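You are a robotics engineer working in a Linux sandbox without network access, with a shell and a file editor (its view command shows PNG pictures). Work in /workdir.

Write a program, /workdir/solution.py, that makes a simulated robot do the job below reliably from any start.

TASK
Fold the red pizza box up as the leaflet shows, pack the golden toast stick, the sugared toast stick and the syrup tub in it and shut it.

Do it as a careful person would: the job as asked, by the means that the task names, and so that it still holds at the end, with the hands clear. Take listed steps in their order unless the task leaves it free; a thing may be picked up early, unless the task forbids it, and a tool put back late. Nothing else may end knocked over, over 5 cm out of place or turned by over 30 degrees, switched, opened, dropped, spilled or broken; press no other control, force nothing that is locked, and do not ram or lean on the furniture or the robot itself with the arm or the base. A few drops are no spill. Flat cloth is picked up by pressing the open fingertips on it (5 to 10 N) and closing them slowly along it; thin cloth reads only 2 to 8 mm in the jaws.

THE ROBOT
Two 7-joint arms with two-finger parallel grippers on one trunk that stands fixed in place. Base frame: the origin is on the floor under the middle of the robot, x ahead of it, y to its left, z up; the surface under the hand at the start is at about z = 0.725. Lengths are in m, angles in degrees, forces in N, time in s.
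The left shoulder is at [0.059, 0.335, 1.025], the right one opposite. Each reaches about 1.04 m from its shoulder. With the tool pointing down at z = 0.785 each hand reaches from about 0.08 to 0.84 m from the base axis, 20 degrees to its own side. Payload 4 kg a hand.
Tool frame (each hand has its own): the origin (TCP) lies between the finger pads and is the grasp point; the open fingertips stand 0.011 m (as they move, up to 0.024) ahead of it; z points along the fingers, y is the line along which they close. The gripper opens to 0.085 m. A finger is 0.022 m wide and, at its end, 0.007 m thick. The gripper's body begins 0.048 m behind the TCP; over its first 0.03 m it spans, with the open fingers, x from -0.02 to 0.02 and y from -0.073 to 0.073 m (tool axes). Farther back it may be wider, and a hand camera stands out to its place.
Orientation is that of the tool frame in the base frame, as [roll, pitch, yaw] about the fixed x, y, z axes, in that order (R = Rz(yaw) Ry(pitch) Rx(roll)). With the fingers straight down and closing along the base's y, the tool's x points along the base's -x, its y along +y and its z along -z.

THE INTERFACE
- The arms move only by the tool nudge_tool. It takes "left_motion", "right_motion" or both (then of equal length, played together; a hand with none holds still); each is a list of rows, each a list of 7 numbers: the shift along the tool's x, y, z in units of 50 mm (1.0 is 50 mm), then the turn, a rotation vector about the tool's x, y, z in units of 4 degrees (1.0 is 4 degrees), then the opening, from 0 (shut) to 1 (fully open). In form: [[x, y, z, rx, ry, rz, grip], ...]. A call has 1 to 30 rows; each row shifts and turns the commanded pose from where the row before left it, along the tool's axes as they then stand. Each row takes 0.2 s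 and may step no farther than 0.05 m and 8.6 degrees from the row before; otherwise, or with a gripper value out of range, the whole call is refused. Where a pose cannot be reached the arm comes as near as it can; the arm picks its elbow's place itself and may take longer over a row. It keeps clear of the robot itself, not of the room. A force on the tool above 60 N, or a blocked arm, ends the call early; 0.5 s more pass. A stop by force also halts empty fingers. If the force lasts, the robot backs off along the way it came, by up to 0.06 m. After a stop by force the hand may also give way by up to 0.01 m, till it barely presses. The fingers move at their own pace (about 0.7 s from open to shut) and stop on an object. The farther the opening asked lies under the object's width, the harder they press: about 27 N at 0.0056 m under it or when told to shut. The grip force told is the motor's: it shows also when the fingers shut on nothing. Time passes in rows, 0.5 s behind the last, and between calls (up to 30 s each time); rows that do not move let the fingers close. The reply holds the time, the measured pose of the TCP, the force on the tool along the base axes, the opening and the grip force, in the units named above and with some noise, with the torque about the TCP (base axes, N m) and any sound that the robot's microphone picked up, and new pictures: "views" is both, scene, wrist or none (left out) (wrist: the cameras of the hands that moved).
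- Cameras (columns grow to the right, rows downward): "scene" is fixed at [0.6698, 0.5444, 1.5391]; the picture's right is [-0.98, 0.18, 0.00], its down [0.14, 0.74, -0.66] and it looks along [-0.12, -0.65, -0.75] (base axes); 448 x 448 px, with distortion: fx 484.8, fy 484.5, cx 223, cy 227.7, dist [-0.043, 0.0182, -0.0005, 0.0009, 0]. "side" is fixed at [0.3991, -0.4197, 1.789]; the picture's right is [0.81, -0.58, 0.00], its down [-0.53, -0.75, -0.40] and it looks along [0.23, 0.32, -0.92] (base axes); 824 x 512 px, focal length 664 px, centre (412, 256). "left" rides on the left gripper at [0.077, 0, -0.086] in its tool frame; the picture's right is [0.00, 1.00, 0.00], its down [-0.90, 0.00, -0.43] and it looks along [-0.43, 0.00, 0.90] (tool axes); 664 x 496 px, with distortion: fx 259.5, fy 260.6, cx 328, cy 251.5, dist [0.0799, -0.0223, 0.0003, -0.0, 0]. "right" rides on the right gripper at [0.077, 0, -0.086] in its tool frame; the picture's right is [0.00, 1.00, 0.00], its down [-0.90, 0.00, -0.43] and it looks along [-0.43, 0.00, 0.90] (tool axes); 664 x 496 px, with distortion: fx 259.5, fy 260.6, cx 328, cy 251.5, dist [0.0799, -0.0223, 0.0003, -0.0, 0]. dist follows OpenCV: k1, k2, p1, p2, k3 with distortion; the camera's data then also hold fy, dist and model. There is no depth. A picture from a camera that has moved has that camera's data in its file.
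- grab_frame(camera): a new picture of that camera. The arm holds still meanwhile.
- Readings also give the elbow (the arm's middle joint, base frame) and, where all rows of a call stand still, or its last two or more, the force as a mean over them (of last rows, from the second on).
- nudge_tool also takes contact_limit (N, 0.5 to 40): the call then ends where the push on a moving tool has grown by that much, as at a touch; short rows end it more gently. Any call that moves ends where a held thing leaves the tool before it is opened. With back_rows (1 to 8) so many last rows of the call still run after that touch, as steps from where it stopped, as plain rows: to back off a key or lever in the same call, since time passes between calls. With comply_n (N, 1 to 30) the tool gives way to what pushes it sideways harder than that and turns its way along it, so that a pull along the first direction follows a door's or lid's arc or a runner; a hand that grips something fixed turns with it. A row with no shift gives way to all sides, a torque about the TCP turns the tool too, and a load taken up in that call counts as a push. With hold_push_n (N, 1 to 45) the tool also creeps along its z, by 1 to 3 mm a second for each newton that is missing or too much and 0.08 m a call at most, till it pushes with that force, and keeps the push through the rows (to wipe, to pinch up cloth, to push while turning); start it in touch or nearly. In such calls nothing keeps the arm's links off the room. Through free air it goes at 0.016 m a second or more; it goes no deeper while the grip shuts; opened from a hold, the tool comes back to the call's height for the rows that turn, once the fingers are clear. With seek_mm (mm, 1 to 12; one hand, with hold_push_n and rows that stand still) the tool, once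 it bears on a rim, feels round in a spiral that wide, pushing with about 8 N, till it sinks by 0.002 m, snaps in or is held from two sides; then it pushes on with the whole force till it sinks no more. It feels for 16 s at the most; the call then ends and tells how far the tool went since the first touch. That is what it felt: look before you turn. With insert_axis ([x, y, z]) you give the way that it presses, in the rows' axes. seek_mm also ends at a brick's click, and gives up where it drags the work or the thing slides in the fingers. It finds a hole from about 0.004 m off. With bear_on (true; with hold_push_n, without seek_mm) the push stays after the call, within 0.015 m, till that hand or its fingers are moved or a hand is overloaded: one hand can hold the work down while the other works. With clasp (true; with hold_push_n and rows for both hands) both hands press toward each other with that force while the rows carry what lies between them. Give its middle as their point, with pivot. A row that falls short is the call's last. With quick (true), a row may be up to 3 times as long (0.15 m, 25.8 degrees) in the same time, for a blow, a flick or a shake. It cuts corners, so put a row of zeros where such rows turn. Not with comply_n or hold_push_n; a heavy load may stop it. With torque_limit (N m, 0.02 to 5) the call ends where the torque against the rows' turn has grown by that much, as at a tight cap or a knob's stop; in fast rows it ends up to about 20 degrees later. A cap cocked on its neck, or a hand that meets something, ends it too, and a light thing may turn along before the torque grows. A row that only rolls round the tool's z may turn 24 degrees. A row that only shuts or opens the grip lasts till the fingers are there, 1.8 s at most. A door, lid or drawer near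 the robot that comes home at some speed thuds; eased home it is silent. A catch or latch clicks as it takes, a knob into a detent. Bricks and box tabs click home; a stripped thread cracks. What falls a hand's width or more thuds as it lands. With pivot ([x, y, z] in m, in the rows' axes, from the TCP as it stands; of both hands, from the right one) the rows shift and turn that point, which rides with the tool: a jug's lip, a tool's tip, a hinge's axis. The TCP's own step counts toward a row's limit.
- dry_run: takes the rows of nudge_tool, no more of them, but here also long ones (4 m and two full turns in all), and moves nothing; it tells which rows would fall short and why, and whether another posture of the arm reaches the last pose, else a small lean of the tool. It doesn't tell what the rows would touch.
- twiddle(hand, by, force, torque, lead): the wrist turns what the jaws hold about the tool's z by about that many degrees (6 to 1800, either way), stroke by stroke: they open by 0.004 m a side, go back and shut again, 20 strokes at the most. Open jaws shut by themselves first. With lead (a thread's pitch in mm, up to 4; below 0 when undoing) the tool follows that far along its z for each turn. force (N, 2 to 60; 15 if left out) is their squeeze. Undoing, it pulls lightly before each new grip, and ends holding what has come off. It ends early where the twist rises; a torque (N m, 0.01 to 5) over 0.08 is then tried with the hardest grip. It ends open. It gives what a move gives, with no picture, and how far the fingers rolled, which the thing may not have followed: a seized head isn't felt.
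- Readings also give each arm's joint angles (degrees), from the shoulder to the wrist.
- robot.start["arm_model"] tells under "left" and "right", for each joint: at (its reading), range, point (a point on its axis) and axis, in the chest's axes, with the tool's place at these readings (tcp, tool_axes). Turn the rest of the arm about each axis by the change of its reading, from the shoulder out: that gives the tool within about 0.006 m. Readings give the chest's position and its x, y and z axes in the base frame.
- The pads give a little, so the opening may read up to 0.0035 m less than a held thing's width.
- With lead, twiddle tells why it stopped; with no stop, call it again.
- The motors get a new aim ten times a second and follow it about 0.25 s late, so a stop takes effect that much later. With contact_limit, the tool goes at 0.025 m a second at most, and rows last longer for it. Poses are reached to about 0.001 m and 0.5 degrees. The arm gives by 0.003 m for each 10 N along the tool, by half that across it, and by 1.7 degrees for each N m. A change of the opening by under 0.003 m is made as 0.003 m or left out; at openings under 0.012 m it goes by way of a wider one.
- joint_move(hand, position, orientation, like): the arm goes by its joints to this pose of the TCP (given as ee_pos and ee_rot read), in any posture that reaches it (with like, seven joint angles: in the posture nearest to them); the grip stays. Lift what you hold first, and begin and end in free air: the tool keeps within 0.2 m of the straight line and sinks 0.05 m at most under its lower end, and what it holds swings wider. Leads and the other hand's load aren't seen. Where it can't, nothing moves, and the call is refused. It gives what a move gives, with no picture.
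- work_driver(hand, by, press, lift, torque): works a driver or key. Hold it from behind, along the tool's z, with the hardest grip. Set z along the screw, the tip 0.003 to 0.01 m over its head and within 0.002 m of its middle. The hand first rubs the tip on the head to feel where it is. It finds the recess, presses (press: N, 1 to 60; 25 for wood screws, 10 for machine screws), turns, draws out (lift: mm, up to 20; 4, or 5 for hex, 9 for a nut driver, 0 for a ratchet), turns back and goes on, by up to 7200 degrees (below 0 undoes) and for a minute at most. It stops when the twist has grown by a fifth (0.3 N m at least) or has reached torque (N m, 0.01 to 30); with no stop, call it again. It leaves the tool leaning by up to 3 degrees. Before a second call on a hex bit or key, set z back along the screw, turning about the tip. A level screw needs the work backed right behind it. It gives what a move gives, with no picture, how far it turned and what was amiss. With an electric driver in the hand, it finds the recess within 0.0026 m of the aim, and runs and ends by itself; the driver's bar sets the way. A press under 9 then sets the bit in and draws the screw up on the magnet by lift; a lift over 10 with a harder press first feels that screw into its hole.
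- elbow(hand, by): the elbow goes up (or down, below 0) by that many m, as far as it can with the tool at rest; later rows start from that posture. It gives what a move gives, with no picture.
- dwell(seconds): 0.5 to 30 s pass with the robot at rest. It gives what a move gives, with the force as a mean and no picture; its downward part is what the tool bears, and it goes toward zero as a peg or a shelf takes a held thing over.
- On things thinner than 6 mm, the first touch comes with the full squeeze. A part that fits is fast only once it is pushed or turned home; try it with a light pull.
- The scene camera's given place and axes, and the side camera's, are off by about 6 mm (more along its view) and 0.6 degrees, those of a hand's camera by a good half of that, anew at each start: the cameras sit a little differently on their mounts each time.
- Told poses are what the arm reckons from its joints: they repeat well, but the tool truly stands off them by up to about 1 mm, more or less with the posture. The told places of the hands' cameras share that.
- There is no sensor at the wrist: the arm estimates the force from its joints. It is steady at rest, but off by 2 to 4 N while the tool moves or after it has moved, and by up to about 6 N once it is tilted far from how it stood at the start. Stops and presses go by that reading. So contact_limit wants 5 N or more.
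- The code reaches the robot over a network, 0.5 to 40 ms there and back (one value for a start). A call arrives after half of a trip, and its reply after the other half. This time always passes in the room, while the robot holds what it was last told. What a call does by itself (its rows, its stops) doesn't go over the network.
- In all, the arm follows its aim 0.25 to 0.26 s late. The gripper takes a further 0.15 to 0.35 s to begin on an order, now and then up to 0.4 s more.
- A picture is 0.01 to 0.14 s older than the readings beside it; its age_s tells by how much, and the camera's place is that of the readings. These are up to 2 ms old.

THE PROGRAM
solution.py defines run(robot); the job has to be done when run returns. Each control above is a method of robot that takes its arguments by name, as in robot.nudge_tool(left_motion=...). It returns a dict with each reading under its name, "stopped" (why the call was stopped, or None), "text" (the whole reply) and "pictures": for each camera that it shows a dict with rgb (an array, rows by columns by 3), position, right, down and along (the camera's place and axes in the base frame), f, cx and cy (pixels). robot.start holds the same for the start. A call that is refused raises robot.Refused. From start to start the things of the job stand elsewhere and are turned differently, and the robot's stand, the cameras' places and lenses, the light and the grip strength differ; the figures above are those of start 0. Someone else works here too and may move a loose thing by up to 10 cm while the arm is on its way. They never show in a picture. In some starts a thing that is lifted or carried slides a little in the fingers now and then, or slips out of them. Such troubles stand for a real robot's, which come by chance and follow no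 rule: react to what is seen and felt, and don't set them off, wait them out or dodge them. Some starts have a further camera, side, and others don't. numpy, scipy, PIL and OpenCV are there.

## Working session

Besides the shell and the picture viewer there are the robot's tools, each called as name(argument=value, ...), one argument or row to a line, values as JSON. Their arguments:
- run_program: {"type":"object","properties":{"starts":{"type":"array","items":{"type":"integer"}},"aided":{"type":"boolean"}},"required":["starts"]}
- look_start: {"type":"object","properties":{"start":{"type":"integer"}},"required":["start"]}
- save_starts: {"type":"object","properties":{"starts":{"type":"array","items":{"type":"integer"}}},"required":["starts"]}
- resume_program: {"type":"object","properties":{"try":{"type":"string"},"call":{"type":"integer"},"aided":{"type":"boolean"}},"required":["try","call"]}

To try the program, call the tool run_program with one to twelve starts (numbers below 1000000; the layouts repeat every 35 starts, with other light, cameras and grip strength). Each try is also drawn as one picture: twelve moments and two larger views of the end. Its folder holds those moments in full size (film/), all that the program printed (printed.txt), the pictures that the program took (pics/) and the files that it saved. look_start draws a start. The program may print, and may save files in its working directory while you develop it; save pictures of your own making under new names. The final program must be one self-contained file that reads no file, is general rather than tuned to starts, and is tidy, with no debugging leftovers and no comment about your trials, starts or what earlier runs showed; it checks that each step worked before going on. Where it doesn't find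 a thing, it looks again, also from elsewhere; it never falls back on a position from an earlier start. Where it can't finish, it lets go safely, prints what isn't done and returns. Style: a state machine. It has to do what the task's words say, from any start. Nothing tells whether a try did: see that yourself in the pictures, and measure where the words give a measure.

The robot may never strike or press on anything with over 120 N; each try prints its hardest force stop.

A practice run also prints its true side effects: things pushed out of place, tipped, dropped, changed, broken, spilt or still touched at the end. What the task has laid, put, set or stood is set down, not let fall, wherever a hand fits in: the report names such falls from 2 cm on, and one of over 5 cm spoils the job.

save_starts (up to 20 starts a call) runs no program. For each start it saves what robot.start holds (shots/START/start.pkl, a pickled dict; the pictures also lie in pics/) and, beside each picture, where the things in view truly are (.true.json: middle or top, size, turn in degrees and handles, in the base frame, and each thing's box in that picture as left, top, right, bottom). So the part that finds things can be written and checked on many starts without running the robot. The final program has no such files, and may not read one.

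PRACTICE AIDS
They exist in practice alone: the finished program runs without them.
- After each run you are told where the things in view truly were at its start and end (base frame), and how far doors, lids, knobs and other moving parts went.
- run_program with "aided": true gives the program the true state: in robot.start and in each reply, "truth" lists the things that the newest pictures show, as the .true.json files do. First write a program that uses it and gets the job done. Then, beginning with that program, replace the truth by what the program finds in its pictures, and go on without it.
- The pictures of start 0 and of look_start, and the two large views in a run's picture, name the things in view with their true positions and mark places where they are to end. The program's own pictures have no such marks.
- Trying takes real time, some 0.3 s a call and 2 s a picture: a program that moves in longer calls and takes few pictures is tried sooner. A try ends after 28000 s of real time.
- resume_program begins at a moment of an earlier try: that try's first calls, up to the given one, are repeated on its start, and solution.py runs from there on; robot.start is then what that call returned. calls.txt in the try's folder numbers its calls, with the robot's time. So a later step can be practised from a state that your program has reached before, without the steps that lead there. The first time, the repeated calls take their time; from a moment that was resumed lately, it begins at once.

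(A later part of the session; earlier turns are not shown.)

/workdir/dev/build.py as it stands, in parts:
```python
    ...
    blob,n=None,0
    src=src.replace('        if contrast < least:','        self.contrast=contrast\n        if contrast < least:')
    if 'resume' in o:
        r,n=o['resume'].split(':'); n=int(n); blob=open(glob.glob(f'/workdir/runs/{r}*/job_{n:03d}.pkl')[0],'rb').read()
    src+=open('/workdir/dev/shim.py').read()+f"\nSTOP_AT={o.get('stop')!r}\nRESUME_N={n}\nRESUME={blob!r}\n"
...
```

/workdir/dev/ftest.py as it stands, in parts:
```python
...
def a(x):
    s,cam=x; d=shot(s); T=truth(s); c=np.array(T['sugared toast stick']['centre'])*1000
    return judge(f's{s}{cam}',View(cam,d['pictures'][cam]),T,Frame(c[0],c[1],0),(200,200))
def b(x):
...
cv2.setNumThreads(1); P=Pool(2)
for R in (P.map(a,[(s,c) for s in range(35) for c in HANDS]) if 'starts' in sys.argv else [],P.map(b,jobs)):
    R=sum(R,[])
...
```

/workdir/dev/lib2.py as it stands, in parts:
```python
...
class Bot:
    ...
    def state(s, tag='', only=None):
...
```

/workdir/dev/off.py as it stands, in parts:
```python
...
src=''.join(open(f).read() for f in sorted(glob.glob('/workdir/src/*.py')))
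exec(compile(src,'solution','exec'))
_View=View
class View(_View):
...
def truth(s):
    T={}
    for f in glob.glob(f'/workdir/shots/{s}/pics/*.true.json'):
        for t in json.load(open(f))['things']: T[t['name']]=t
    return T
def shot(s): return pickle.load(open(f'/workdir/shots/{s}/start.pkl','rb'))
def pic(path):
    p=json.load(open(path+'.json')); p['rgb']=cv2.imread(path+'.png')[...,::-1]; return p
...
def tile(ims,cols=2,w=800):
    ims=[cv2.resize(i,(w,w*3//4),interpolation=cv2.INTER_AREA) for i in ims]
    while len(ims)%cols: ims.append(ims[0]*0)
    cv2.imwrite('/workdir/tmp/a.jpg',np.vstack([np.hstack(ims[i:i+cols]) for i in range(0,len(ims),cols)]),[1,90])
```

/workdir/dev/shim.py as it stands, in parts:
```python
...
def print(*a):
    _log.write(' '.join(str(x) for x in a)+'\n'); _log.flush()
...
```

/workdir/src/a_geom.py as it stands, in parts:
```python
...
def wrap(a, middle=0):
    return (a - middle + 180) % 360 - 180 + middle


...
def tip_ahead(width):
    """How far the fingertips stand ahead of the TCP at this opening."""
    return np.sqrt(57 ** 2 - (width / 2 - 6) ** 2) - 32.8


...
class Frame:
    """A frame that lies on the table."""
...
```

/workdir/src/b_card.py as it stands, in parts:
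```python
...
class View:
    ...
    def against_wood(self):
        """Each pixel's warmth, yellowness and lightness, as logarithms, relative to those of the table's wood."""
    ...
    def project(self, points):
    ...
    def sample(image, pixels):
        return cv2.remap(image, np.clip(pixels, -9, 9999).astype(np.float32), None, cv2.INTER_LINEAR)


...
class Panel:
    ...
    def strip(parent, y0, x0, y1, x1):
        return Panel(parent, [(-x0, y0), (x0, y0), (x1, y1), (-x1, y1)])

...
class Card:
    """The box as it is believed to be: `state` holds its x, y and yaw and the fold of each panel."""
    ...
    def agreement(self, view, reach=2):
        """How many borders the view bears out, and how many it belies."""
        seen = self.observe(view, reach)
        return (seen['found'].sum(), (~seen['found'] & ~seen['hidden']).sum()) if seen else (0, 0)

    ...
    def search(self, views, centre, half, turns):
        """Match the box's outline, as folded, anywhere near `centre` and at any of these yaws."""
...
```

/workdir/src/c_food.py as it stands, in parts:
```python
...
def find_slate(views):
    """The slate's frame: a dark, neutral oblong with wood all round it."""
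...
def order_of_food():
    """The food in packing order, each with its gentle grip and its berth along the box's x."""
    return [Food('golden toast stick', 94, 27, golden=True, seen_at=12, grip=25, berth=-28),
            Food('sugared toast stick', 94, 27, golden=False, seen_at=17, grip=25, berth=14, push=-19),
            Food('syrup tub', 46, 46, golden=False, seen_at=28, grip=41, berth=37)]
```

```bash
cd /workdir && python3 - <<'E'
import glob,re,numpy as np
from collections import Counter
C=Counter()
for d in sorted(glob.glob('/workdir/runs/06[0-9]*')):
    try: L=open(d+'/log.txt').read().split('\n')
    except: continue
    for l in L:
        m=re.match(r' \[\d+\] \d+s (carry<lay|put_back\S*) .* w(\d+)/(\d+)',l)
        if m: C[(int(m.group(2)),int(m.group(3)))]+=1
        if 'left the tool' in l: print(d[-12:],l[:70].strip(),'|',L[L.index(l)+1][:30])
print(sorted(C.items()))
E
```

```text
/060_start12 !! 204 ['stopped in row 2 (left hand): the held thing left the tool |  [205] 406s roll_front<roll_fr
/061_start10 !! 39 ['stopped in row 3 (right hand): the held thing left the tool |  [40] 73s rise<station l [ -91
/061_start10 !! 179 ['stopped in row 2 (left hand): the held thing left the tool |  [180] 358s roll_front<_run_st
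/061_start19 !! 39 ['stopped in row 3 (right hand): the held thing left the tool |  [40] 69s rise<station l [ 247
/062_start27 !! 37 ['stopped in row 3 (right hand): the held thing left the tool |  [38] 71s rise<station l [394 
/062_start27 !! 331 ['stopped in row 3 (left hand): the held thing left the tool |  [331] 641s carry<lay l [ -82 
/062_start27 SNAG pack: stopped in row 3 (left hand): the held thing left the tool; |  [332] 642s release<let_go l [
/062_start29 !! 38 ['stopped in row 3 (right hand): the held thing left the tool |  [39] 70s rise<station l [ 396
/062_start29 !! 332 ['stopped in row 8 (left hand): the held thing left the tool |  [333] 636s pick<pack l [ -79 
/062_start30 !! 311 ['stopped in row 8 (left hand): the held thing left the tool |  [312] 617s pick<pack l [-125 
/062_start33 !! 38 ['stopped in row 3 (right hand): the held thing left the tool |  [39] 70s rise<station l [ 200
/062_start34 !! 38 ['stopped in row 3 (right hand): the held thing left the tool |  [39] 73s rise<station l [488 
/062_start34 !! 49 ['stopped in row 3 (right hand): the held thing left the tool |  [50] 91s rise<station l [361 
/062_start34 !! 190 ['stopped in row 2 (left hand): the held thing left the tool |    !! 191 ['stopped in row 1 (
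/062_start34 !! 191 ['stopped in row 1 (left hand): the held thing left the tool |  [192] 375s roll_front<_run_st
/065_start33 !! 39 ['stopped in row 3 (right hand): the held thing left the tool |  [40] 70s rise<station l [ 199
/065_start33 !! 334 ['stopped in row 8 (left hand): the held thing left the tool |  [335] 626s pick<pack l [ -12 
/065_start34 !! 38 ['stopped in row 3 (right hand): the held thing left the tool |  [39] 70s rise<station l [487 
/065_start34 !! 181 ['stopped in row 2 (left hand): the held thing left the tool |    !! 182 ['stopped in row 1 (
/065_start34 !! 182 ['stopped in row 1 (left hand): the held thing left the tool |  [183] 357s roll_front<_run_st
/065_start39 !! 313 ['stopped in row 8 (left hand): the held thing left the tool |  [314] 616s pick<pack l [ -13 
/065_start39 !! 315 ['stopped in row 8 (left hand): the held thing left the tool |  [316] 620s pick<pack l [ -13 
/065_start39 !! 357 ['stopped in row 8 (left hand): the held thing left the tool |  [358] 676s pick<pack l [ -42 
/065_start40 !! 39 ['stopped in row 3 (right hand): the held thing left the tool |  [40] 71s rise<station l [464 
/065_start40 !! 183 ['stopped in row 2 (left hand): the held thing left the tool |  [184] 359s roll_front<_run_st
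/066_start41 !! 37 ['stopped in row 3 (right hand): the held thing left the tool |  [38] 70s rise<station l [447 
/066_start43 !! 38 ['stopped in row 3 (right hand): the held thing left the tool |  [39] 71s rise<station l [ 116
/066_start44 !! 176 ['stopped in row 2 (left hand): the held thing left the tool |  [177] 360s roll_front<_run_st
/066_start44 !! 309 ['stopped in row 8 (left hand): the held thing left the tool |  [310] 614s pick<pack l [-228 
/066_start45 !! 39 ['stopped in row 3 (right hand): the held thing left the tool |  [40] 71s rise<station l [ -92
/066_start45 !! 313 ['stopped in row 8 (left hand): the held thing left the tool |  [314] 600s pick<pack l [ -91 
/066_start45 !! 335 ['stopped in row 8 (left hand): the held thing left the tool |  [336] 630s pick<pack l [ -33 
/066_start46 !! 38 ['stopped in row 3 (right hand): the held thing left the tool |  [39] 70s rise<station l [  75
069_start108 !! 37 ['stopped in row 3 (right hand): the held thing left the tool |  [38] 72s rise<station l [418 
069_start108 !! 48 ['stopped in row 3 (right hand): the held thing left the tool |  [49] 85s rise<station l [311 
069_start108 !! 348 ['stopped in row 8 (left hand): the held thing left the tool |  [349] 660s pick<pack l [-180 
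069_start108 !! 350 ['stopped in row 8 (left hand): the held thing left the tool |  [351] 663s pick<pack l [-180 
069_start108 !! 408 ['stopped in row 8 (left hand): the held thing left the tool |  [409] 756s pick<pack l [-178 
069_start108 !! 437 ['stopped in row 8 (left hand): the held thing left the tool |  [438] 802s pick<pack l [-179 
[((22, 0), 1), ((24, 2), 2), ((24, 3), 12), ((24, 4), 9), ((24, 5), 3), ((26, 2), 13), ((26, 3), 73), ((26, 4), 62), ((26, 5), 12), ((26, 6), 1), ((26, 7), 6), ((45, 15), 1), ((45, 16), 4), ((45, 17), 9), ((45, 18), 26), ((45, 19), 9), ((45, 20), 14), ((46, 16), 3), ((46, 17), 2), ((46, 18), 1), ((46, 19), 6)]
```

```bash
cd /workdir && cat > tmp/t1.py <<'E'
exec(open('/workdir/dev/off.py').read())
ims=[]
for n in (413,421,425):
    v=View('left',pic(f'runs/068_start108/pics/{n}_left'))
    w,y,l=np.moveaxis(v.against_wood(),-1,0)
    F=Frame(489,229,80); f=order_of_food()[0]
    pi=v.project(F.out(f.rim-6*f.normals+(0,0,12)))[None]; po=v.project(F.out(f.rim+8*f.normals+(0,0,12)))[None]
    print(n,'in',v.sample(y,pi)[0],'\n out',v.sample(y,po)[0],'\n rgb',v.sample(v.rgb,pi)[0].mean(0),v.sample(v.rgb,po)[0].mean(0))
    ims+=[v.rgb[...,::-1].astype(np.uint8),cv2.cvtColor(np.clip(128+y*400,0,255).astype(np.uint8),cv2.COLOR_GRAY2BGR)]
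tile(ims,2,660)
E
python3 tmp/t1.py
```

```text
413 in [ 0.49  0.41  0.41  0.44  0.46  0.35  0.45  0.12  0.13  0.07 -0.01  0.01 -0.05  0.07  0.05  0.23  0.07  0.01] 
 out [ 0.07  0.11  0.09  0.08  0.06  0.05  0.04  0.05  0.03  0.05  0.12  0.09  0.09  0.07  0.06  0.01 -0.03 -0.01] 
 rgb [248.98 207.45 115.62] [221.74 168.86 105.23]
421 in [ 0.14  0.1   0.03 -0.01  0.1  -0.05  0.15  0.02  0.02  0.01  0.04 -0.01 -0.1   0.09  0.07  0.03  0.05  0.  ] 
 out [0.14 0.19 0.2  0.19 0.15 0.13 0.13 0.04 0.05 0.05 0.08 0.08 0.08 0.06 0.06 0.01 0.01 0.04] 
 rgb [234.8  215.21 144.28] [205.14 157.    98.41]
425 in [ 0.22  0.21  0.19  0.14  0.19  0.12  0.27  0.01  0.09  0.08  0.01  0.02 -0.05  0.09 -0.02  0.11  0.09  0.05] 
 out [ 0.1   0.1   0.08  0.06  0.06  0.05  0.06  0.06  0.08  0.1   0.11  0.11  0.07  0.03  0.07  0.05 -0.   -0.01] 
 rgb [243.02 212.73 131.83] [213.27 162.53 102.71]
```

View /workdir/tmp/a.jpg

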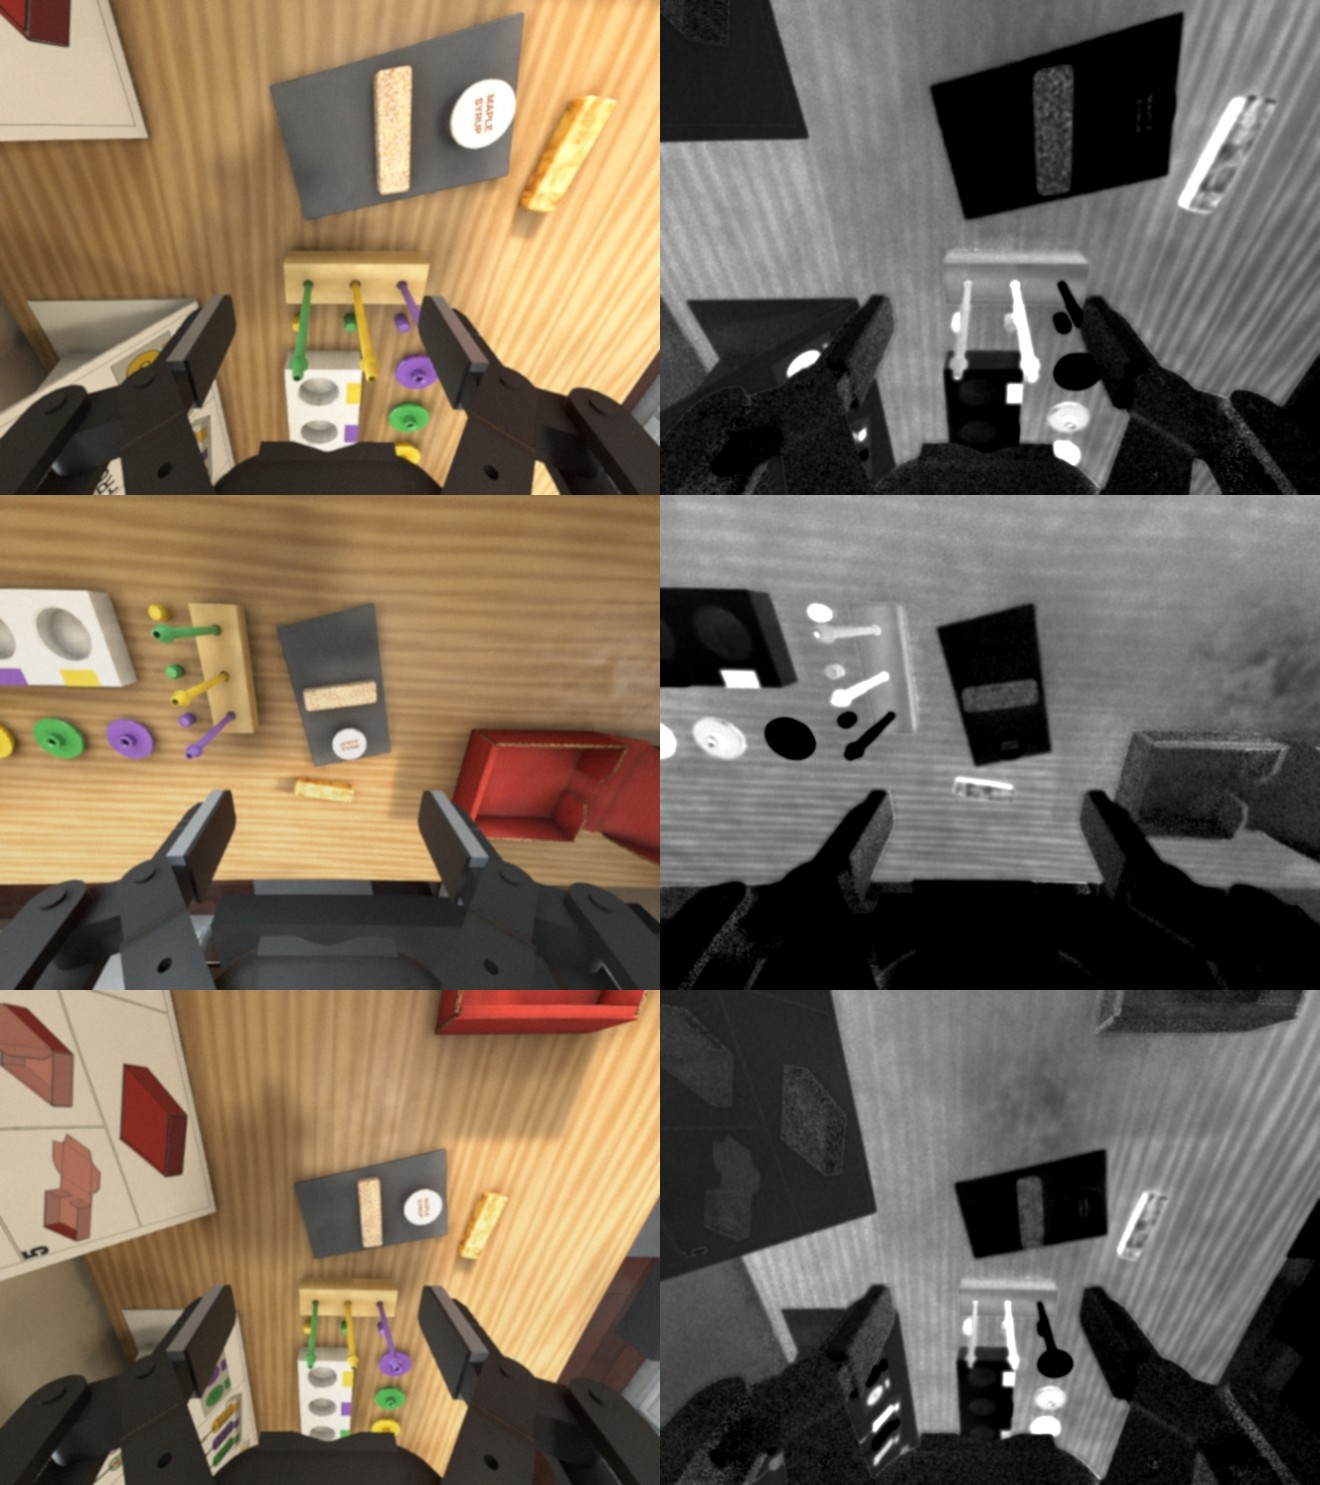

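save_starts(
  starts=[200,201,202,203,204,205,206,207,208,209,210,211,212,213,214,215,216,217,218,219],
)

```text
shots/200: start.pkl, pics/000_scene.true.json, pics/000_right.true.json, pics/000_left.true.json, pics/000_side.true.json
shots/201: start.pkl, pics/000_scene.true.json, pics/000_right.true.json, pics/000_left.true.json, pics/000_side.true.json
shots/202: start.pkl, pics/000_scene.true.json, pics/000_right.true.json, pics/000_left.true.json, pics/000_side.true.json
shots/203: start.pkl, pics/000_scene.true.json, pics/000_right.true.json, pics/000_left.true.json, pics/000_side.true.json
shots/204: start.pkl, pics/000_scene.true.json, pics/000_right.true.json, pics/000_left.true.json, pics/000_side.true.json
shots/205: start.pkl, pics/000_scene.true.json, pics/000_right.true.json, pics/000_left.true.json, pics/000_side.true.json
shots/206: start.pkl, pics/000_scene.true.json, pics/000_right.true.json, pics/000_left.true.json, pics/000_side.true.json
shots/207: start.pkl, pics/000_scene.true.json, pics/000_right.true.json, pics/000_left.true.json, pics/000_side.true.json
shots/208: start.pkl, pics/000_scene.true.json, pics/000_right.true.json, pics/000_left.true.json, pics/000_side.true.json
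shots/209: start.pkl, pics/000_scene.true.json, pics/000_right.true.json, pics/000_left.true.json, pics/000_side.true.json
shots/210: start.pkl, pics/000_scene.true.json, pics/000_right.true.json, pics/000_left.true.json, pics/000_side.true.json
shots/211: start.pkl, pics/000_scene.true.json, pics/000_right.true.json, pics/000_left.true.json, pics/000_side.true.json
shots/212: start.pkl, pics/000_scene.true.json, pics/000_right.true.json, pics/000_left.true.json, pics/000_side.true.json
shots/213: start.pkl, pics/000_scene.true.json, pics/000_right.true.json, pics/000_left.true.json, pics/000_side.true.json
shots/214: start.pkl, pics/000_scene.true.json, pics/000_right.true.json, pics/000_left.true.json, pics/000_side.true.json
shots/215: start.pkl, pics/000_scene.true.json, pics/000_right.true.json, pics/000_left.true.json, pics/000_side.true.json
shots/216: start.pkl, pics/000_scene.true.json, pics/000_right.true.json, pics/000_left.true.json, pics/000_side.true.json
shots/217: start.pkl, pics/000_scene.true.json, pics/000_right.true.json, pics/000_left.true.json, pics/000_side.true.json
shots/218: start.pkl, pics/000_scene.true.json, pics/000_right.true.json, pics/000_left.true.json, pics/000_side.true.json
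shots/219: start.pkl, pics/000_scene.true.json, pics/000_right.true.json, pics/000_left.true.json, pics/000_side.true.json
```

save_starts(
  starts=[220,221,222,223,224,225,226,227,228,229,230,231,232,233,234,235,236,237,238,239],
)

```text
shots/220: start.pkl, pics/000_scene.true.json, pics/000_right.true.json, pics/000_left.true.json, pics/000_side.true.json
shots/221: start.pkl, pics/000_scene.true.json, pics/000_right.true.json, pics/000_left.true.json, pics/000_side.true.json
shots/222: start.pkl, pics/000_scene.true.json, pics/000_right.true.json, pics/000_left.true.json, pics/000_side.true.json
shots/223: start.pkl, pics/000_scene.true.json, pics/000_right.true.json, pics/000_left.true.json, pics/000_side.true.json
shots/224: start.pkl, pics/000_scene.true.json, pics/000_right.true.json, pics/000_left.true.json, pics/000_side.true.json
shots/225: start.pkl, pics/000_scene.true.json, pics/000_right.true.json, pics/000_left.true.json, pics/000_side.true.json
shots/226: start.pkl, pics/000_scene.true.json, pics/000_right.true.json, pics/000_left.true.json, pics/000_side.true.json
shots/227: start.pkl, pics/000_scene.true.json, pics/000_right.true.json, pics/000_left.true.json, pics/000_side.true.json
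shots/228: start.pkl, pics/000_scene.true.json, pics/000_right.true.json, pics/000_left.true.json, pics/000_side.true.json
shots/229: start.pkl, pics/000_scene.true.json, pics/000_right.true.json, pics/000_left.true.json, pics/000_side.true.json
shots/230: start.pkl, pics/000_scene.true.json, pics/000_right.true.json, pics/000_left.true.json, pics/000_side.true.json
shots/231: start.pkl, pics/000_scene.true.json, pics/000_right.true.json, pics/000_left.true.json, pics/000_side.true.json
shots/232: start.pkl, pics/000_scene.true.json, pics/000_right.true.json, pics/000_left.true.json, pics/000_side.true.json
shots/233: start.pkl, pics/000_scene.true.json, pics/000_right.true.json, pics/000_left.true.json, pics/000_side.true.json
shots/234: start.pkl, pics/000_scene.true.json, pics/000_right.true.json, pics/000_left.true.json, pics/000_side.true.json
shots/235: start.pkl, pics/000_scene.true.json, pics/000_right.true.json, pics/000_left.true.json, pics/000_side.true.json
shots/236: start.pkl, pics/000_scene.true.json, pics/000_right.true.json, pics/000_left.true.json, pics/000_side.true.json
shots/237: start.pkl, pics/000_scene.true.json, pics/000_right.true.json, pics/000_left.true.json, pics/000_side.true.json
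shots/238: start.pkl, pics/000_scene.true.json, pics/000_right.true.json, pics/000_left.true.json, pics/000_side.true.json
shots/239: start.pkl, pics/000_scene.true.json, pics/000_right.true.json, pics/000_left.true.json, pics/000_side.true.json
```

save_starts(
  starts=[240,241,242,243,244,245,246,247,248,249,250,251,252,253,254,255,256,257,258,259],
)

```text
shots/240: start.pkl, pics/000_scene.true.json, pics/000_right.true.json, pics/000_left.true.json, pics/000_side.true.json
shots/241: start.pkl, pics/000_scene.true.json, pics/000_right.true.json, pics/000_left.true.json, pics/000_side.true.json
shots/242: start.pkl, pics/000_scene.true.json, pics/000_right.true.json, pics/000_left.true.json, pics/000_side.true.json
shots/243: start.pkl, pics/000_scene.true.json, pics/000_right.true.json, pics/000_left.true.json, pics/000_side.true.json
shots/244: start.pkl, pics/000_scene.true.json, pics/000_right.true.json, pics/000_left.true.json, pics/000_side.true.json
shots/245: start.pkl, pics/000_scene.true.json, pics/000_right.true.json, pics/000_left.true.json, pics/000_side.true.json
shots/246: start.pkl, pics/000_scene.true.json, pics/000_right.true.json, pics/000_left.true.json, pics/000_side.true.json
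shots/247: start.pkl, pics/000_scene.true.json, pics/000_right.true.json, pics/000_left.true.json, pics/000_side.true.json
shots/248: start.pkl, pics/000_scene.true.json, pics/000_right.true.json, pics/000_left.true.json, pics/000_side.true.json
shots/249: start.pkl, pics/000_scene.true.json, pics/000_right.true.json, pics/000_left.true.json, pics/000_side.true.json
shots/250: start.pkl, pics/000_scene.true.json, pics/000_right.true.json, pics/000_left.true.json, pics/000_side.true.json
shots/251: start.pkl, pics/000_scene.true.json, pics/000_right.true.json, pics/000_left.true.json, pics/000_side.true.json
shots/252: start.pkl, pics/000_scene.true.json, pics/000_right.true.json, pics/000_left.true.json, pics/000_side.true.json
shots/253: start.pkl, pics/000_scene.true.json, pics/000_right.true.json, pics/000_left.true.json, pics/000_side.true.json
shots/254: start.pkl, pics/000_scene.true.json, pics/000_right.true.json, pics/000_left.true.json, pics/000_side.true.json
shots/255: start.pkl, pics/000_scene.true.json, pics/000_right.true.json, pics/000_left.true.json, pics/000_side.true.json
shots/256: start.pkl, pics/000_scene.true.json, pics/000_right.true.json, pics/000_left.true.json, pics/000_side.true.json
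shots/257: start.pkl, pics/000_scene.true.json, pics/000_right.true.json, pics/000_left.true.json, pics/000_side.true.json
shots/258: start.pkl, pics/000_scene.true.json, pics/000_right.true.json, pics/000_left.true.json, pics/000_side.true.json
shots/259: start.pkl, pics/000_scene.true.json, pics/000_right.true.json, pics/000_left.true.json, pics/000_side.true.json
```

save_starts(
  starts=[260,261,262,263,264,265,266,267,268,269,270,271,272,273,274,275,276,277,278,279],
)

```text
shots/260: start.pkl, pics/000_scene.true.json, pics/000_right.true.json, pics/000_left.true.json, pics/000_side.true.json
shots/261: start.pkl, pics/000_scene.true.json, pics/000_right.true.json, pics/000_left.true.json, pics/000_side.true.json
shots/262: start.pkl, pics/000_scene.true.json, pics/000_right.true.json, pics/000_left.true.json, pics/000_side.true.json
shots/263: start.pkl, pics/000_scene.true.json, pics/000_right.true.json, pics/000_left.true.json, pics/000_side.true.json
shots/264: start.pkl, pics/000_scene.true.json, pics/000_right.true.json, pics/000_left.true.json, pics/000_side.true.json
shots/265: start.pkl, pics/000_scene.true.json, pics/000_right.true.json, pics/000_left.true.json, pics/000_side.true.json
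shots/266: start.pkl, pics/000_scene.true.json, pics/000_right.true.json, pics/000_left.true.json, pics/000_side.true.json
shots/267: start.pkl, pics/000_scene.true.json, pics/000_right.true.json, pics/000_left.true.json, pics/000_side.true.json
shots/268: start.pkl, pics/000_scene.true.json, pics/000_right.true.json, pics/000_left.true.json, pics/000_side.true.json
shots/269: start.pkl, pics/000_scene.true.json, pics/000_right.true.json, pics/000_left.true.json, pics/000_side.true.json
shots/270: start.pkl, pics/000_scene.true.json, pics/000_right.true.json, pics/000_left.true.json, pics/000_side.true.json
shots/271: start.pkl, pics/000_scene.true.json, pics/000_right.true.json, pics/000_left.true.json, pics/000_side.true.json
shots/272: start.pkl, pics/000_scene.true.json, pics/000_right.true.json, pics/000_left.true.json, pics/000_side.true.json
shots/273: start.pkl, pics/000_scene.true.json, pics/000_right.true.json, pics/000_left.true.json, pics/000_side.true.json
shots/274: start.pkl, pics/000_scene.true.json, pics/000_right.true.json, pics/000_left.true.json, pics/000_side.true.json
shots/275: start.pkl, pics/000_scene.true.json, pics/000_right.true.json, pics/000_left.true.json, pics/000_side.true.json
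shots/276: start.pkl, pics/000_scene.true.json, pics/000_right.true.json, pics/000_left.true.json, pics/000_side.true.json
shots/277: start.pkl, pics/000_scene.true.json, pics/000_right.true.json, pics/000_left.true.json, pics/000_side.true.json
shots/278: start.pkl, pics/000_scene.true.json, pics/000_right.true.json, pics/000_left.true.json, pics/000_side.true.json
shots/279: start.pkl, pics/000_scene.true.json, pics/000_right.true.json, pics/000_left.true.json, pics/000_side.true.json
```

save_starts(
  starts=[280,281,282,283,284,285,286,287,288,289,290,291,292,293,294,295,296,297,298,299],
)

```text
shots/280: start.pkl, pics/000_scene.true.json, pics/000_right.true.json, pics/000_left.true.json, pics/000_side.true.json
shots/281: start.pkl, pics/000_scene.true.json, pics/000_right.true.json, pics/000_left.true.json, pics/000_side.true.json
shots/282: start.pkl, pics/000_scene.true.json, pics/000_right.true.json, pics/000_left.true.json, pics/000_side.true.json
shots/283: start.pkl, pics/000_scene.true.json, pics/000_right.true.json, pics/000_left.true.json, pics/000_side.true.json
shots/284: start.pkl, pics/000_scene.true.json, pics/000_right.true.json, pics/000_left.true.json, pics/000_side.true.json
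shots/285: start.pkl, pics/000_scene.true.json, pics/000_right.true.json, pics/000_left.true.json, pics/000_side.true.json
shots/286: start.pkl, pics/000_scene.true.json, pics/000_right.true.json, pics/000_left.true.json, pics/000_side.true.json
shots/287: start.pkl, pics/000_scene.true.json, pics/000_right.true.json, pics/000_left.true.json, pics/000_side.true.json
shots/288: start.pkl, pics/000_scene.true.json, pics/000_right.true.json, pics/000_left.true.json, pics/000_side.true.json
shots/289: start.pkl, pics/000_scene.true.json, pics/000_right.true.json, pics/000_left.true.json, pics/000_side.true.json
shots/290: start.pkl, pics/000_scene.true.json, pics/000_right.true.json, pics/000_left.true.json, pics/000_side.true.json
shots/291: start.pkl, pics/000_scene.true.json, pics/000_right.true.json, pics/000_left.true.json, pics/000_side.true.json
shots/292: start.pkl, pics/000_scene.true.json, pics/000_right.true.json, pics/000_left.true.json, pics/000_side.true.json
shots/293: start.pkl, pics/000_scene.true.json, pics/000_right.true.json, pics/000_left.true.json, pics/000_side.true.json
shots/294: start.pkl, pics/000_scene.true.json, pics/000_right.true.json, pics/000_left.true.json, pics/000_side.true.json
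shots/295: start.pkl, pics/000_scene.true.json, pics/000_right.true.json, pics/000_left.true.json, pics/000_side.true.json
shots/296: start.pkl, pics/000_scene.true.json, pics/000_right.true.json, pics/000_left.true.json, pics/000_side.true.json
shots/297: start.pkl, pics/000_scene.true.json, pics/000_right.true.json, pics/000_left.true.json, pics/000_side.true.json
shots/298: start.pkl, pics/000_scene.true.json, pics/000_right.true.json, pics/000_left.true.json, pics/000_side.true.json
shots/299: start.pkl, pics/000_scene.true.json, pics/000_right.true.json, pics/000_left.true.json, pics/000_side.true.json
```

```bash
cd /workdir && cat > tmp/t2.py <<'E'
exec(open('/workdir/dev/off.py').read())
ims=[]
for s in range(200,300):
    im=cv2.resize(np.ascontiguousarray(shot(s)['pictures']['left']['rgb'][...,::-1]),(190,142),interpolation=cv2.INTER_AREA); cv2.putText(im,str(s),(3,138),0,0.5,(0,255,0),1); ims.append(im)
cv2.imwrite('tmp/a.jpg',np.vstack([np.hstack(ims[i:i+10]) for i in range(0,100,10)]),[1,92])
E
python3 tmp/t2.py; sed -i 's/for s in range(35) for c in HANDS/for s in [*range(35),*range(200,300)] for c in HANDS/' dev/ftest.py; time python3 dev/ftest.py starts 2>&1 | head -50
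```

```text
multiprocessing.pool.RemoteTraceback: 
"""
Traceback (most recent call last):
  File "/workdir/dev/ftest.py", line 20, in a
    return judge(f's{s}{cam}',View(cam,d['pictures'][cam]),T,Frame(c[0],c[1],0),(200,200))
  File "/workdir/dev/ftest.py", line 16, in judge
    out.append((kind,f.name,tag,round(float(f.contrast),2),round(float(e),1),round(float(wrap(2*(f.frame.yaw-t['yaw']))/2),1) if kind=='hit' and not f.round else 0,f.floor))
                                            ^^^^^^^^^^
AttributeError: 'Food' object has no attribute 'contrast'
"""

The above exception was the direct cause of the following exception:

Traceback (most recent call last):
  File "/workdir/dev/ftest.py", line 29, in <module>
    for R in (P.map(a,[(s,c) for s in [*range(35),*range(200,300)] for c in HANDS]) if 'starts' in sys.argv else [],P.map(b,jobs)):
              ~~~~~^^^^^^^^^^^^^^^^^^^^^^^^^^^^^^^^^^^^^^^^^^^^^^^^^^^^^^^^^^^^^^^^
AttributeError: 'Food' object has no attribute 'contrast'
real	0m0.545s
user	0m0.861s
sys	0m0.064s
```

View /workdir/tmp/a.jpg

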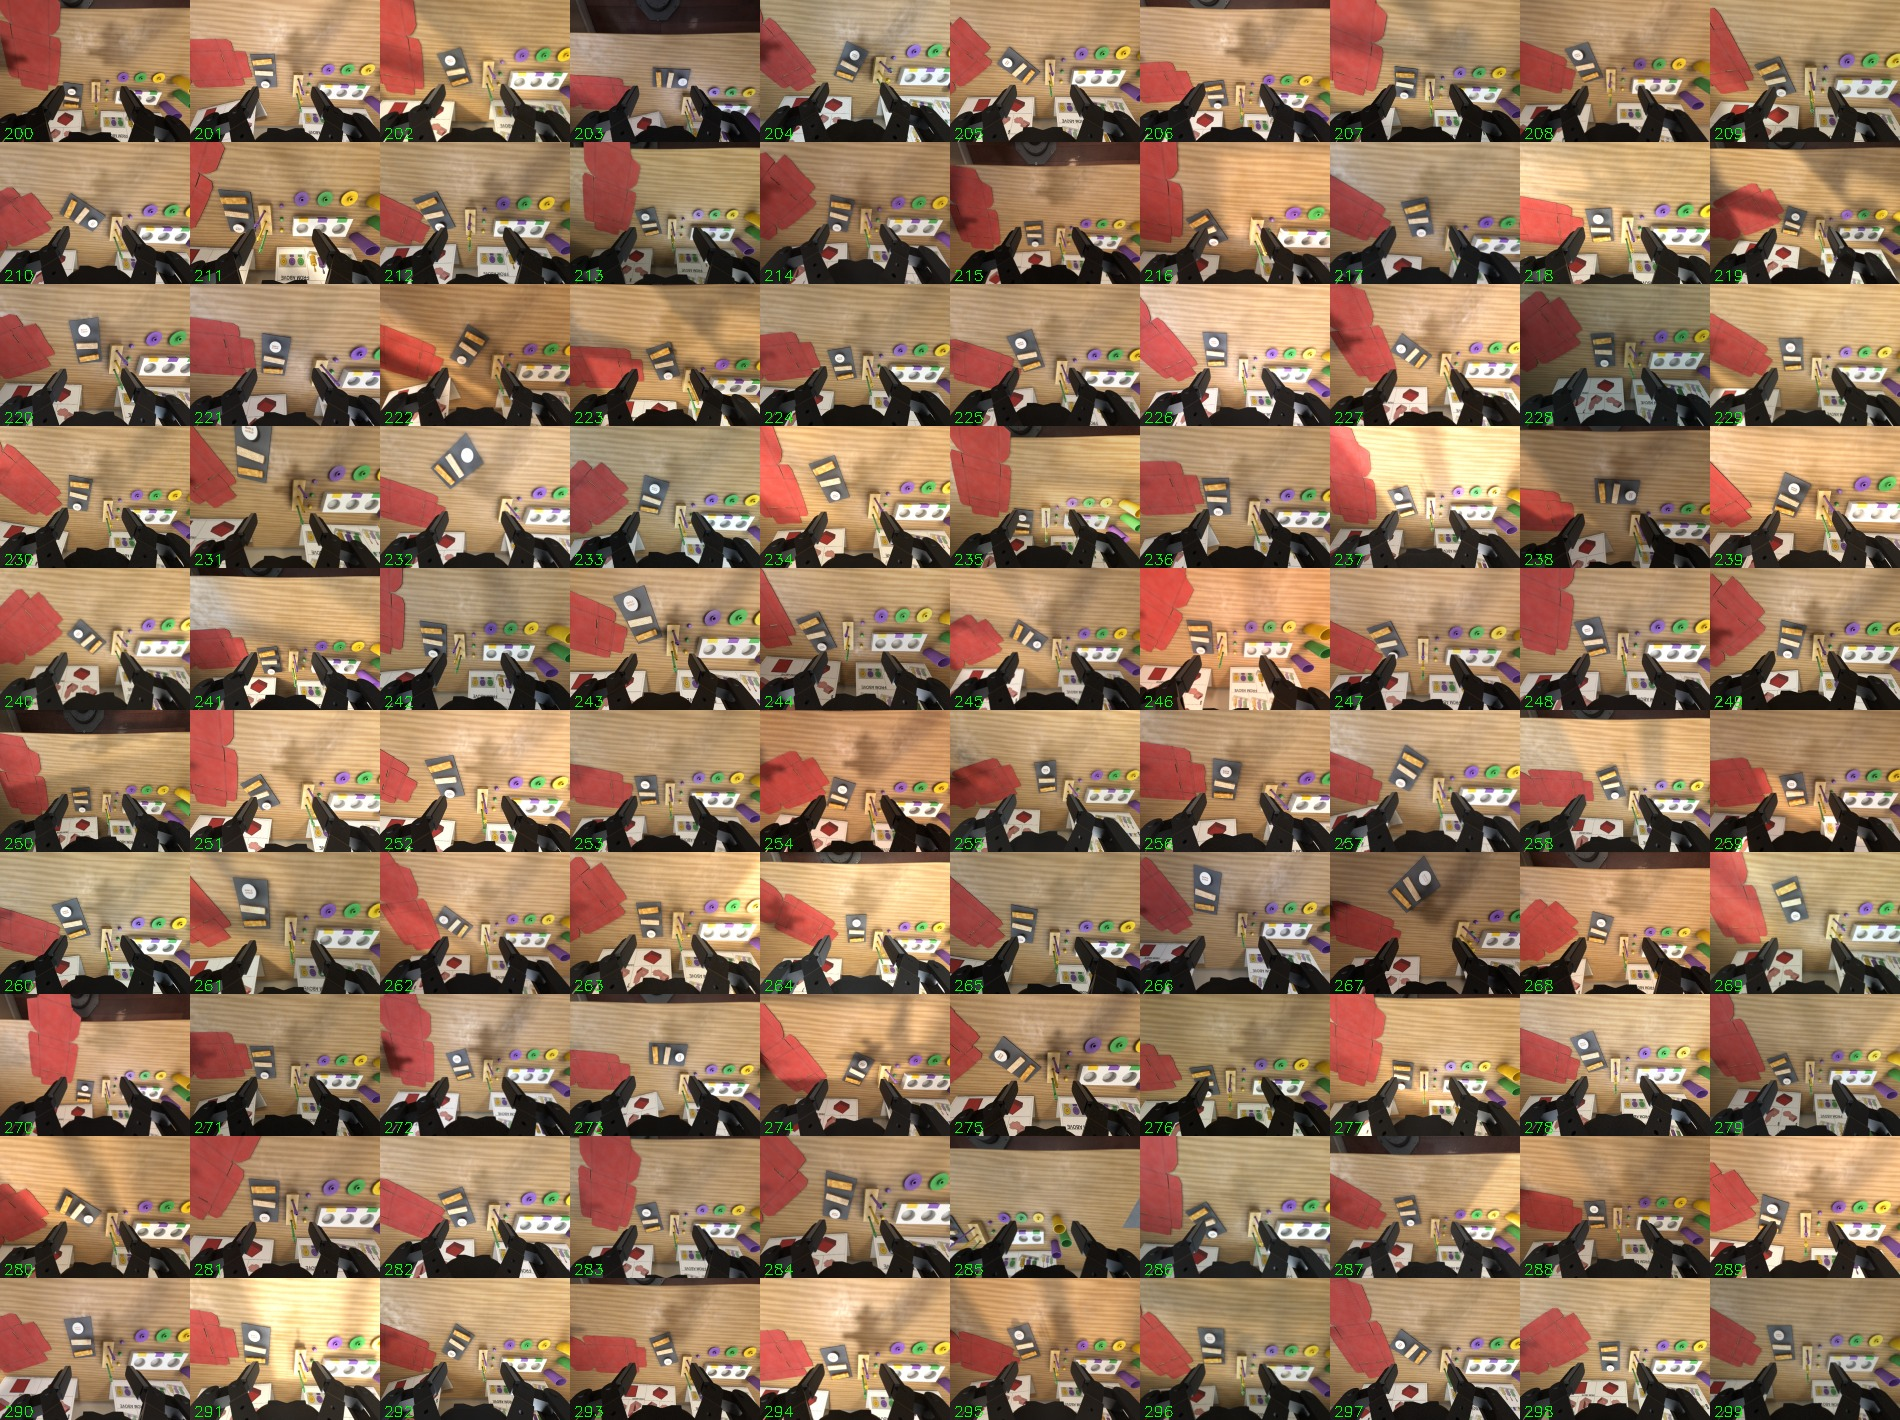

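```bash
cd /workdir && python3 - <<'E'
s=open('dev/off.py').read()
s=s.replace("exec(compile(src,'solution','exec'))","src=src.replace('        if contrast < least:','        self.contrast=contrast\\n        if contrast < least:')\nexec(compile(src,'solution','exec'))")
open('dev/off.py','w').write(s)
E
time python3 dev/ftest.py starts 2>&1 | head -60
cat > dev/stest.py <<'E'
exec(open('/workdir/dev/off.py').read())
from multiprocessing import Pool
def one(s):
    d=shot(s); T=truth(s); V=[View(c,d['pictures'][c]) for c in ('right','left','scene')]
    sl=find_slate(V); c=Card(600,-150,0); sc=c.search(V,(600,-150),250,range(0,360,4)); c.fit(V[:2])
    b=T['red pizza box']; e=np.array([c.state['x']-b['centre'][0]*1000,c.state['y']-b['centre'][1]*1000,wrap(c.state['yaw']-b['yaw'])])
    t=T.get('serving slate') or T['sugared toast stick']; es=np.hypot(*(sl.origin[:2]-np.array(t['centre'][:2])*1000)) if sl else 999
    ag=[tuple(map(int,c.agreement(v,4))) for v in V[:2]]
    return (sc<1.2 or es>15 or np.abs(e).max()>8 or any(m>f/5+2 for f,m in ag)),f'{s} score {sc:.2f} err {e.round(1)} slate {es:.0f} {ag}'
cv2.setNumThreads(1)
for f,l in Pool(2).map(one,[*range(35),*range(200,300)]):
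    if f: print(l)
E
time python3 dev/stest.py
```

```text
golden toast stick 224 contrast [0.2  0.26 0.35] err [ 4.4  8.4 12.2] yaw 5.7 | none 44 [0.18 0.19 0.19]
sugared toast stick 245 contrast [0.2  0.49 0.56] err [ 4.5   8.56 12.9 ] yaw 3.1 | none 18 [0.09 0.14 0.15]
syrup tub 238 contrast [0.28 0.62 0.79] err [ 4.3   9.16 13.6 ] yaw 0.0 | none 21 [0.09 0.12 0.18]
('FALSE', 'sugared toast stick', 's5left', 0.32, 193.4, 0, 8.0)
('FALSE', 'sugared toast stick', 's9right', 0.48, 15.7, 0, 8.0)
('MISS', 'syrup tub', 's9right', 0.1, 999.0, 0, 8.0)
('FALSE', 'golden toast stick', 's14right', 0.4, 16.0, 0, 0.0)
('FALSE', 'sugared toast stick', 's200right', 0.28, 124.4, 0, 8.0)
('FALSE', 'sugared toast stick', 's205right', 0.35, 186.3, 0, 8.0)
('FALSE', 'sugared toast stick', 's207right', 0.54, 15.6, 0, 8.0)
('FALSE', 'syrup tub', 's207right', 0.58, 15.6, 0, 8.0)
('FALSE', 'golden toast stick', 's213right', 0.22, 16.3, 0, 8.0)
('FALSE', 'syrup tub', 's229right', 0.3, 64.7, 0, 8.0)
('MISS', 'syrup tub', 's231right', 0.03, 999.0, 0, 8.0)
('FALSE', 'syrup tub', 's234right', 0.66, 15.8, 0, 8.0)
('FALSE', 'sugared toast stick', 's259right', 0.2, 237.3, 0, 0.0)
('FALSE', 'syrup tub', 's259right', 0.24, 68.2, 0, 8.0)
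('MISS', 'syrup tub', 's266right', 0.12, 999.0, 0, 8.0)
('FALSE', 'syrup tub', 's276right', 0.28, 78.0, 0, 0.0)
('FALSE', 'sugared toast stick', 's277right', 0.53, 15.7, 0, 8.0)
('FALSE', 'syrup tub', 's277right', 0.54, 14.5, 0, 8.0)
('FALSE', 'syrup tub', 's280right', 0.88, 16.1, 0, 8.0)
('MISS', 'syrup tub', 's299right', 0.18, 999.0, 0, 8.0)
14 score 2.83 err [-8.8 -3.3  0.2] slate 2 [(259, 5), (149, 0)]
26 score 2.91 err [ 4.6 -1.7 -0.5] slate 8 [(300, 6), (66, 63)]
27 score 2.95 err [ 2.  -2.3  1. ] slate 9 [(181, 47), (175, 1)]
32 score 3.01 err [ 1.4 -8.   0.1] slate 5 [(269, 0), (47, 84)]
211 score 2.35 err [-0.8 -3.5  1.9] slate 6 [(153, 32), (58, 37)]
215 score 3.02 err [2.6 8.  0.9] slate 7 [(215, 26), (237, 5)]
219 score 3.06 err [-4.4  3.2 -0. ] slate 5 [(273, 5), (184, 70)]
222 score 3.05 err [-2.4  2.6  1. ] slate 6 [(252, 53), (156, 0)]
233 score 3.11 err [-1.1  7.  -0.4] slate 3 [(241, 58), (191, 4)]
239 score 2.59 err [-1.9 -3.9 -0.1] slate 8 [(221, 1), (94, 25)]
248 score 2.74 err [ 0.1 -6.8  0.5] slate 7 [(216, 0), (49, 79)]
263 score 3.14 err [-3.3  2.7  0.1] slate 5 [(297, 4), (135, 31)]
267 score 3.05 err [9.6 2.2 0.3] slate 4 [(292, 2), (157, 25)]
282 score 2.88 err [0.5 0.1 0.6] slate 4 [(281, 4), (79, 35)]
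283 score 3.21 err [5.3 3.4 0.8] slate 4 [(217, 1), (189, 71)]
290 score 2.98 err [-3.5 -2.2 -0.5] slate 10 [(290, 2), (65, 78)]
real	0m39.104s
user	1m14.091s
sys	0m2.162s

real	0m44.376s
user	1m25.777s
sys	0m1.545s
```

```bash
cd /workdir && cat > tmp/t3.py <<'E'
exec(open('/workdir/dev/off.py').read())
def curve(rgb,tag):
    a=cv2.GaussianBlur(np.float32(rgb),(0,0),1.2)[:230].reshape(-1,3)
    w=a[(a[:,1]>a[:,2]+18)&(a[:,0]>a[:,1]+2)&(a[:,1]>0.62*a[:,0])&(a[:,2]>0.5*a[:,1])]
    out=[]
    for b in range(40,230,15):
        m=w[np.abs(w[:,2]-b)<5]
        if len(m)>300: out.append('%d:%.0f,%.0f'%(b,*np.median(m,0)[[1,0]]))
    print(tag,' '.join(out))
for s in (237,291,218,222,274,280,234,269): curve(shot(s)['pictures']['left']['rgb'],s)
for n in (413,421,425): curve(pic(f'runs/068_start108/pics/{n}_left')['rgb'],n)
E
python3 tmp/t3.py
```

```text
237 100:145,184 115:163,208 130:183,231 145:200,245 160:221,253 175:236,254 190:248,254 205:252,255
291 100:142,181 115:162,199 130:179,215 145:196,234 160:221,254 175:240,254 190:250,255
218 100:156,196 115:167,204 130:182,219 145:194,231 160:210,250 175:224,254 190:237,255
222 40:67,92 55:88,122 70:110,151 85:128,170 100:143,185 115:162,212 130:177,224
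274 55:84,111 70:102,134 85:123,159 100:143,182 115:165,211 130:181,228 145:196,244
280 70:107,143 85:129,169 100:147,186 115:171,221 130:187,240 145:200,249
234 70:104,138 85:126,163 100:147,186 115:168,212 130:184,230 145:198,243 160:210,251 205:248,253
269 70:105,125 85:120,142 100:145,169 115:162,188 130:176,200 145:189,211 160:206,226 175:220,234
413 55:95,131 70:111,146 85:131,169 100:147,184 115:176,229 130:199,251 145:213,254 160:215,249 175:201,219 190:232,254
421 40:69,91 55:89,116 70:111,144 85:128,163 100:141,176 115:166,196 130:152,166 145:167,179 160:200,228 175:212,234
425 55:91,122 70:106,139 85:128,165 100:143,180 115:161,198 130:194,241 145:207,245 160:188,205 175:195,210
```

```bash
cd /workdir && cat > tmp/t4.py <<'E'
exec(open('/workdir/dev/off.py').read())
def outline(w):
    t=tip_ahead(w); h=w/2
    return [[(x,s*y,z) for x in (-1,1) for x,y,z in ((11*x,h,t),(11*x,h+7,t),(11*x,h,t-38),(12*x,h+13,t-38))] for s in(-1,1)]+\
           [[(x,s*y,z) for x in (-1,1) for x,y,z in ((15*x,h+26,t-42),(18*x,h,t-42),(18*x,8,-60),(18*x,60,-60))] for s in(-1,1)]
R0=np.array([[0,1,0],[-0.9,0,-0.43],[-0.43,0,0.9]]); R0=Rotation.from_matrix(R0).as_matrix()
ims=[]
for f,w in (('068_start108/pics/372_left',26),('068_start108/pics/413_left',85),('068_start108/pics/365_left',41),('067_start103/pics/417_left',60),('067_start103/pics/425_left',45),('067_start103/pics/204_left',0)):
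    v=View('left',pic('runs/'+f)); v.told_place=np.array([77,0,-86.]); v.told_axes=R0
    im=np.ascontiguousarray((255*(v.rgb[...,::-1]/255)**0.7).astype(np.uint8))
    for o in outline(w): cv2.polylines(im,[cv2.convexHull(np.int32(v.project(np.array(o,float))))],True,(0,255,0),1)
    ims.append(im)
tile(ims,3,660)
E
python3 tmp/t4.py
```

```text
(no output)
```

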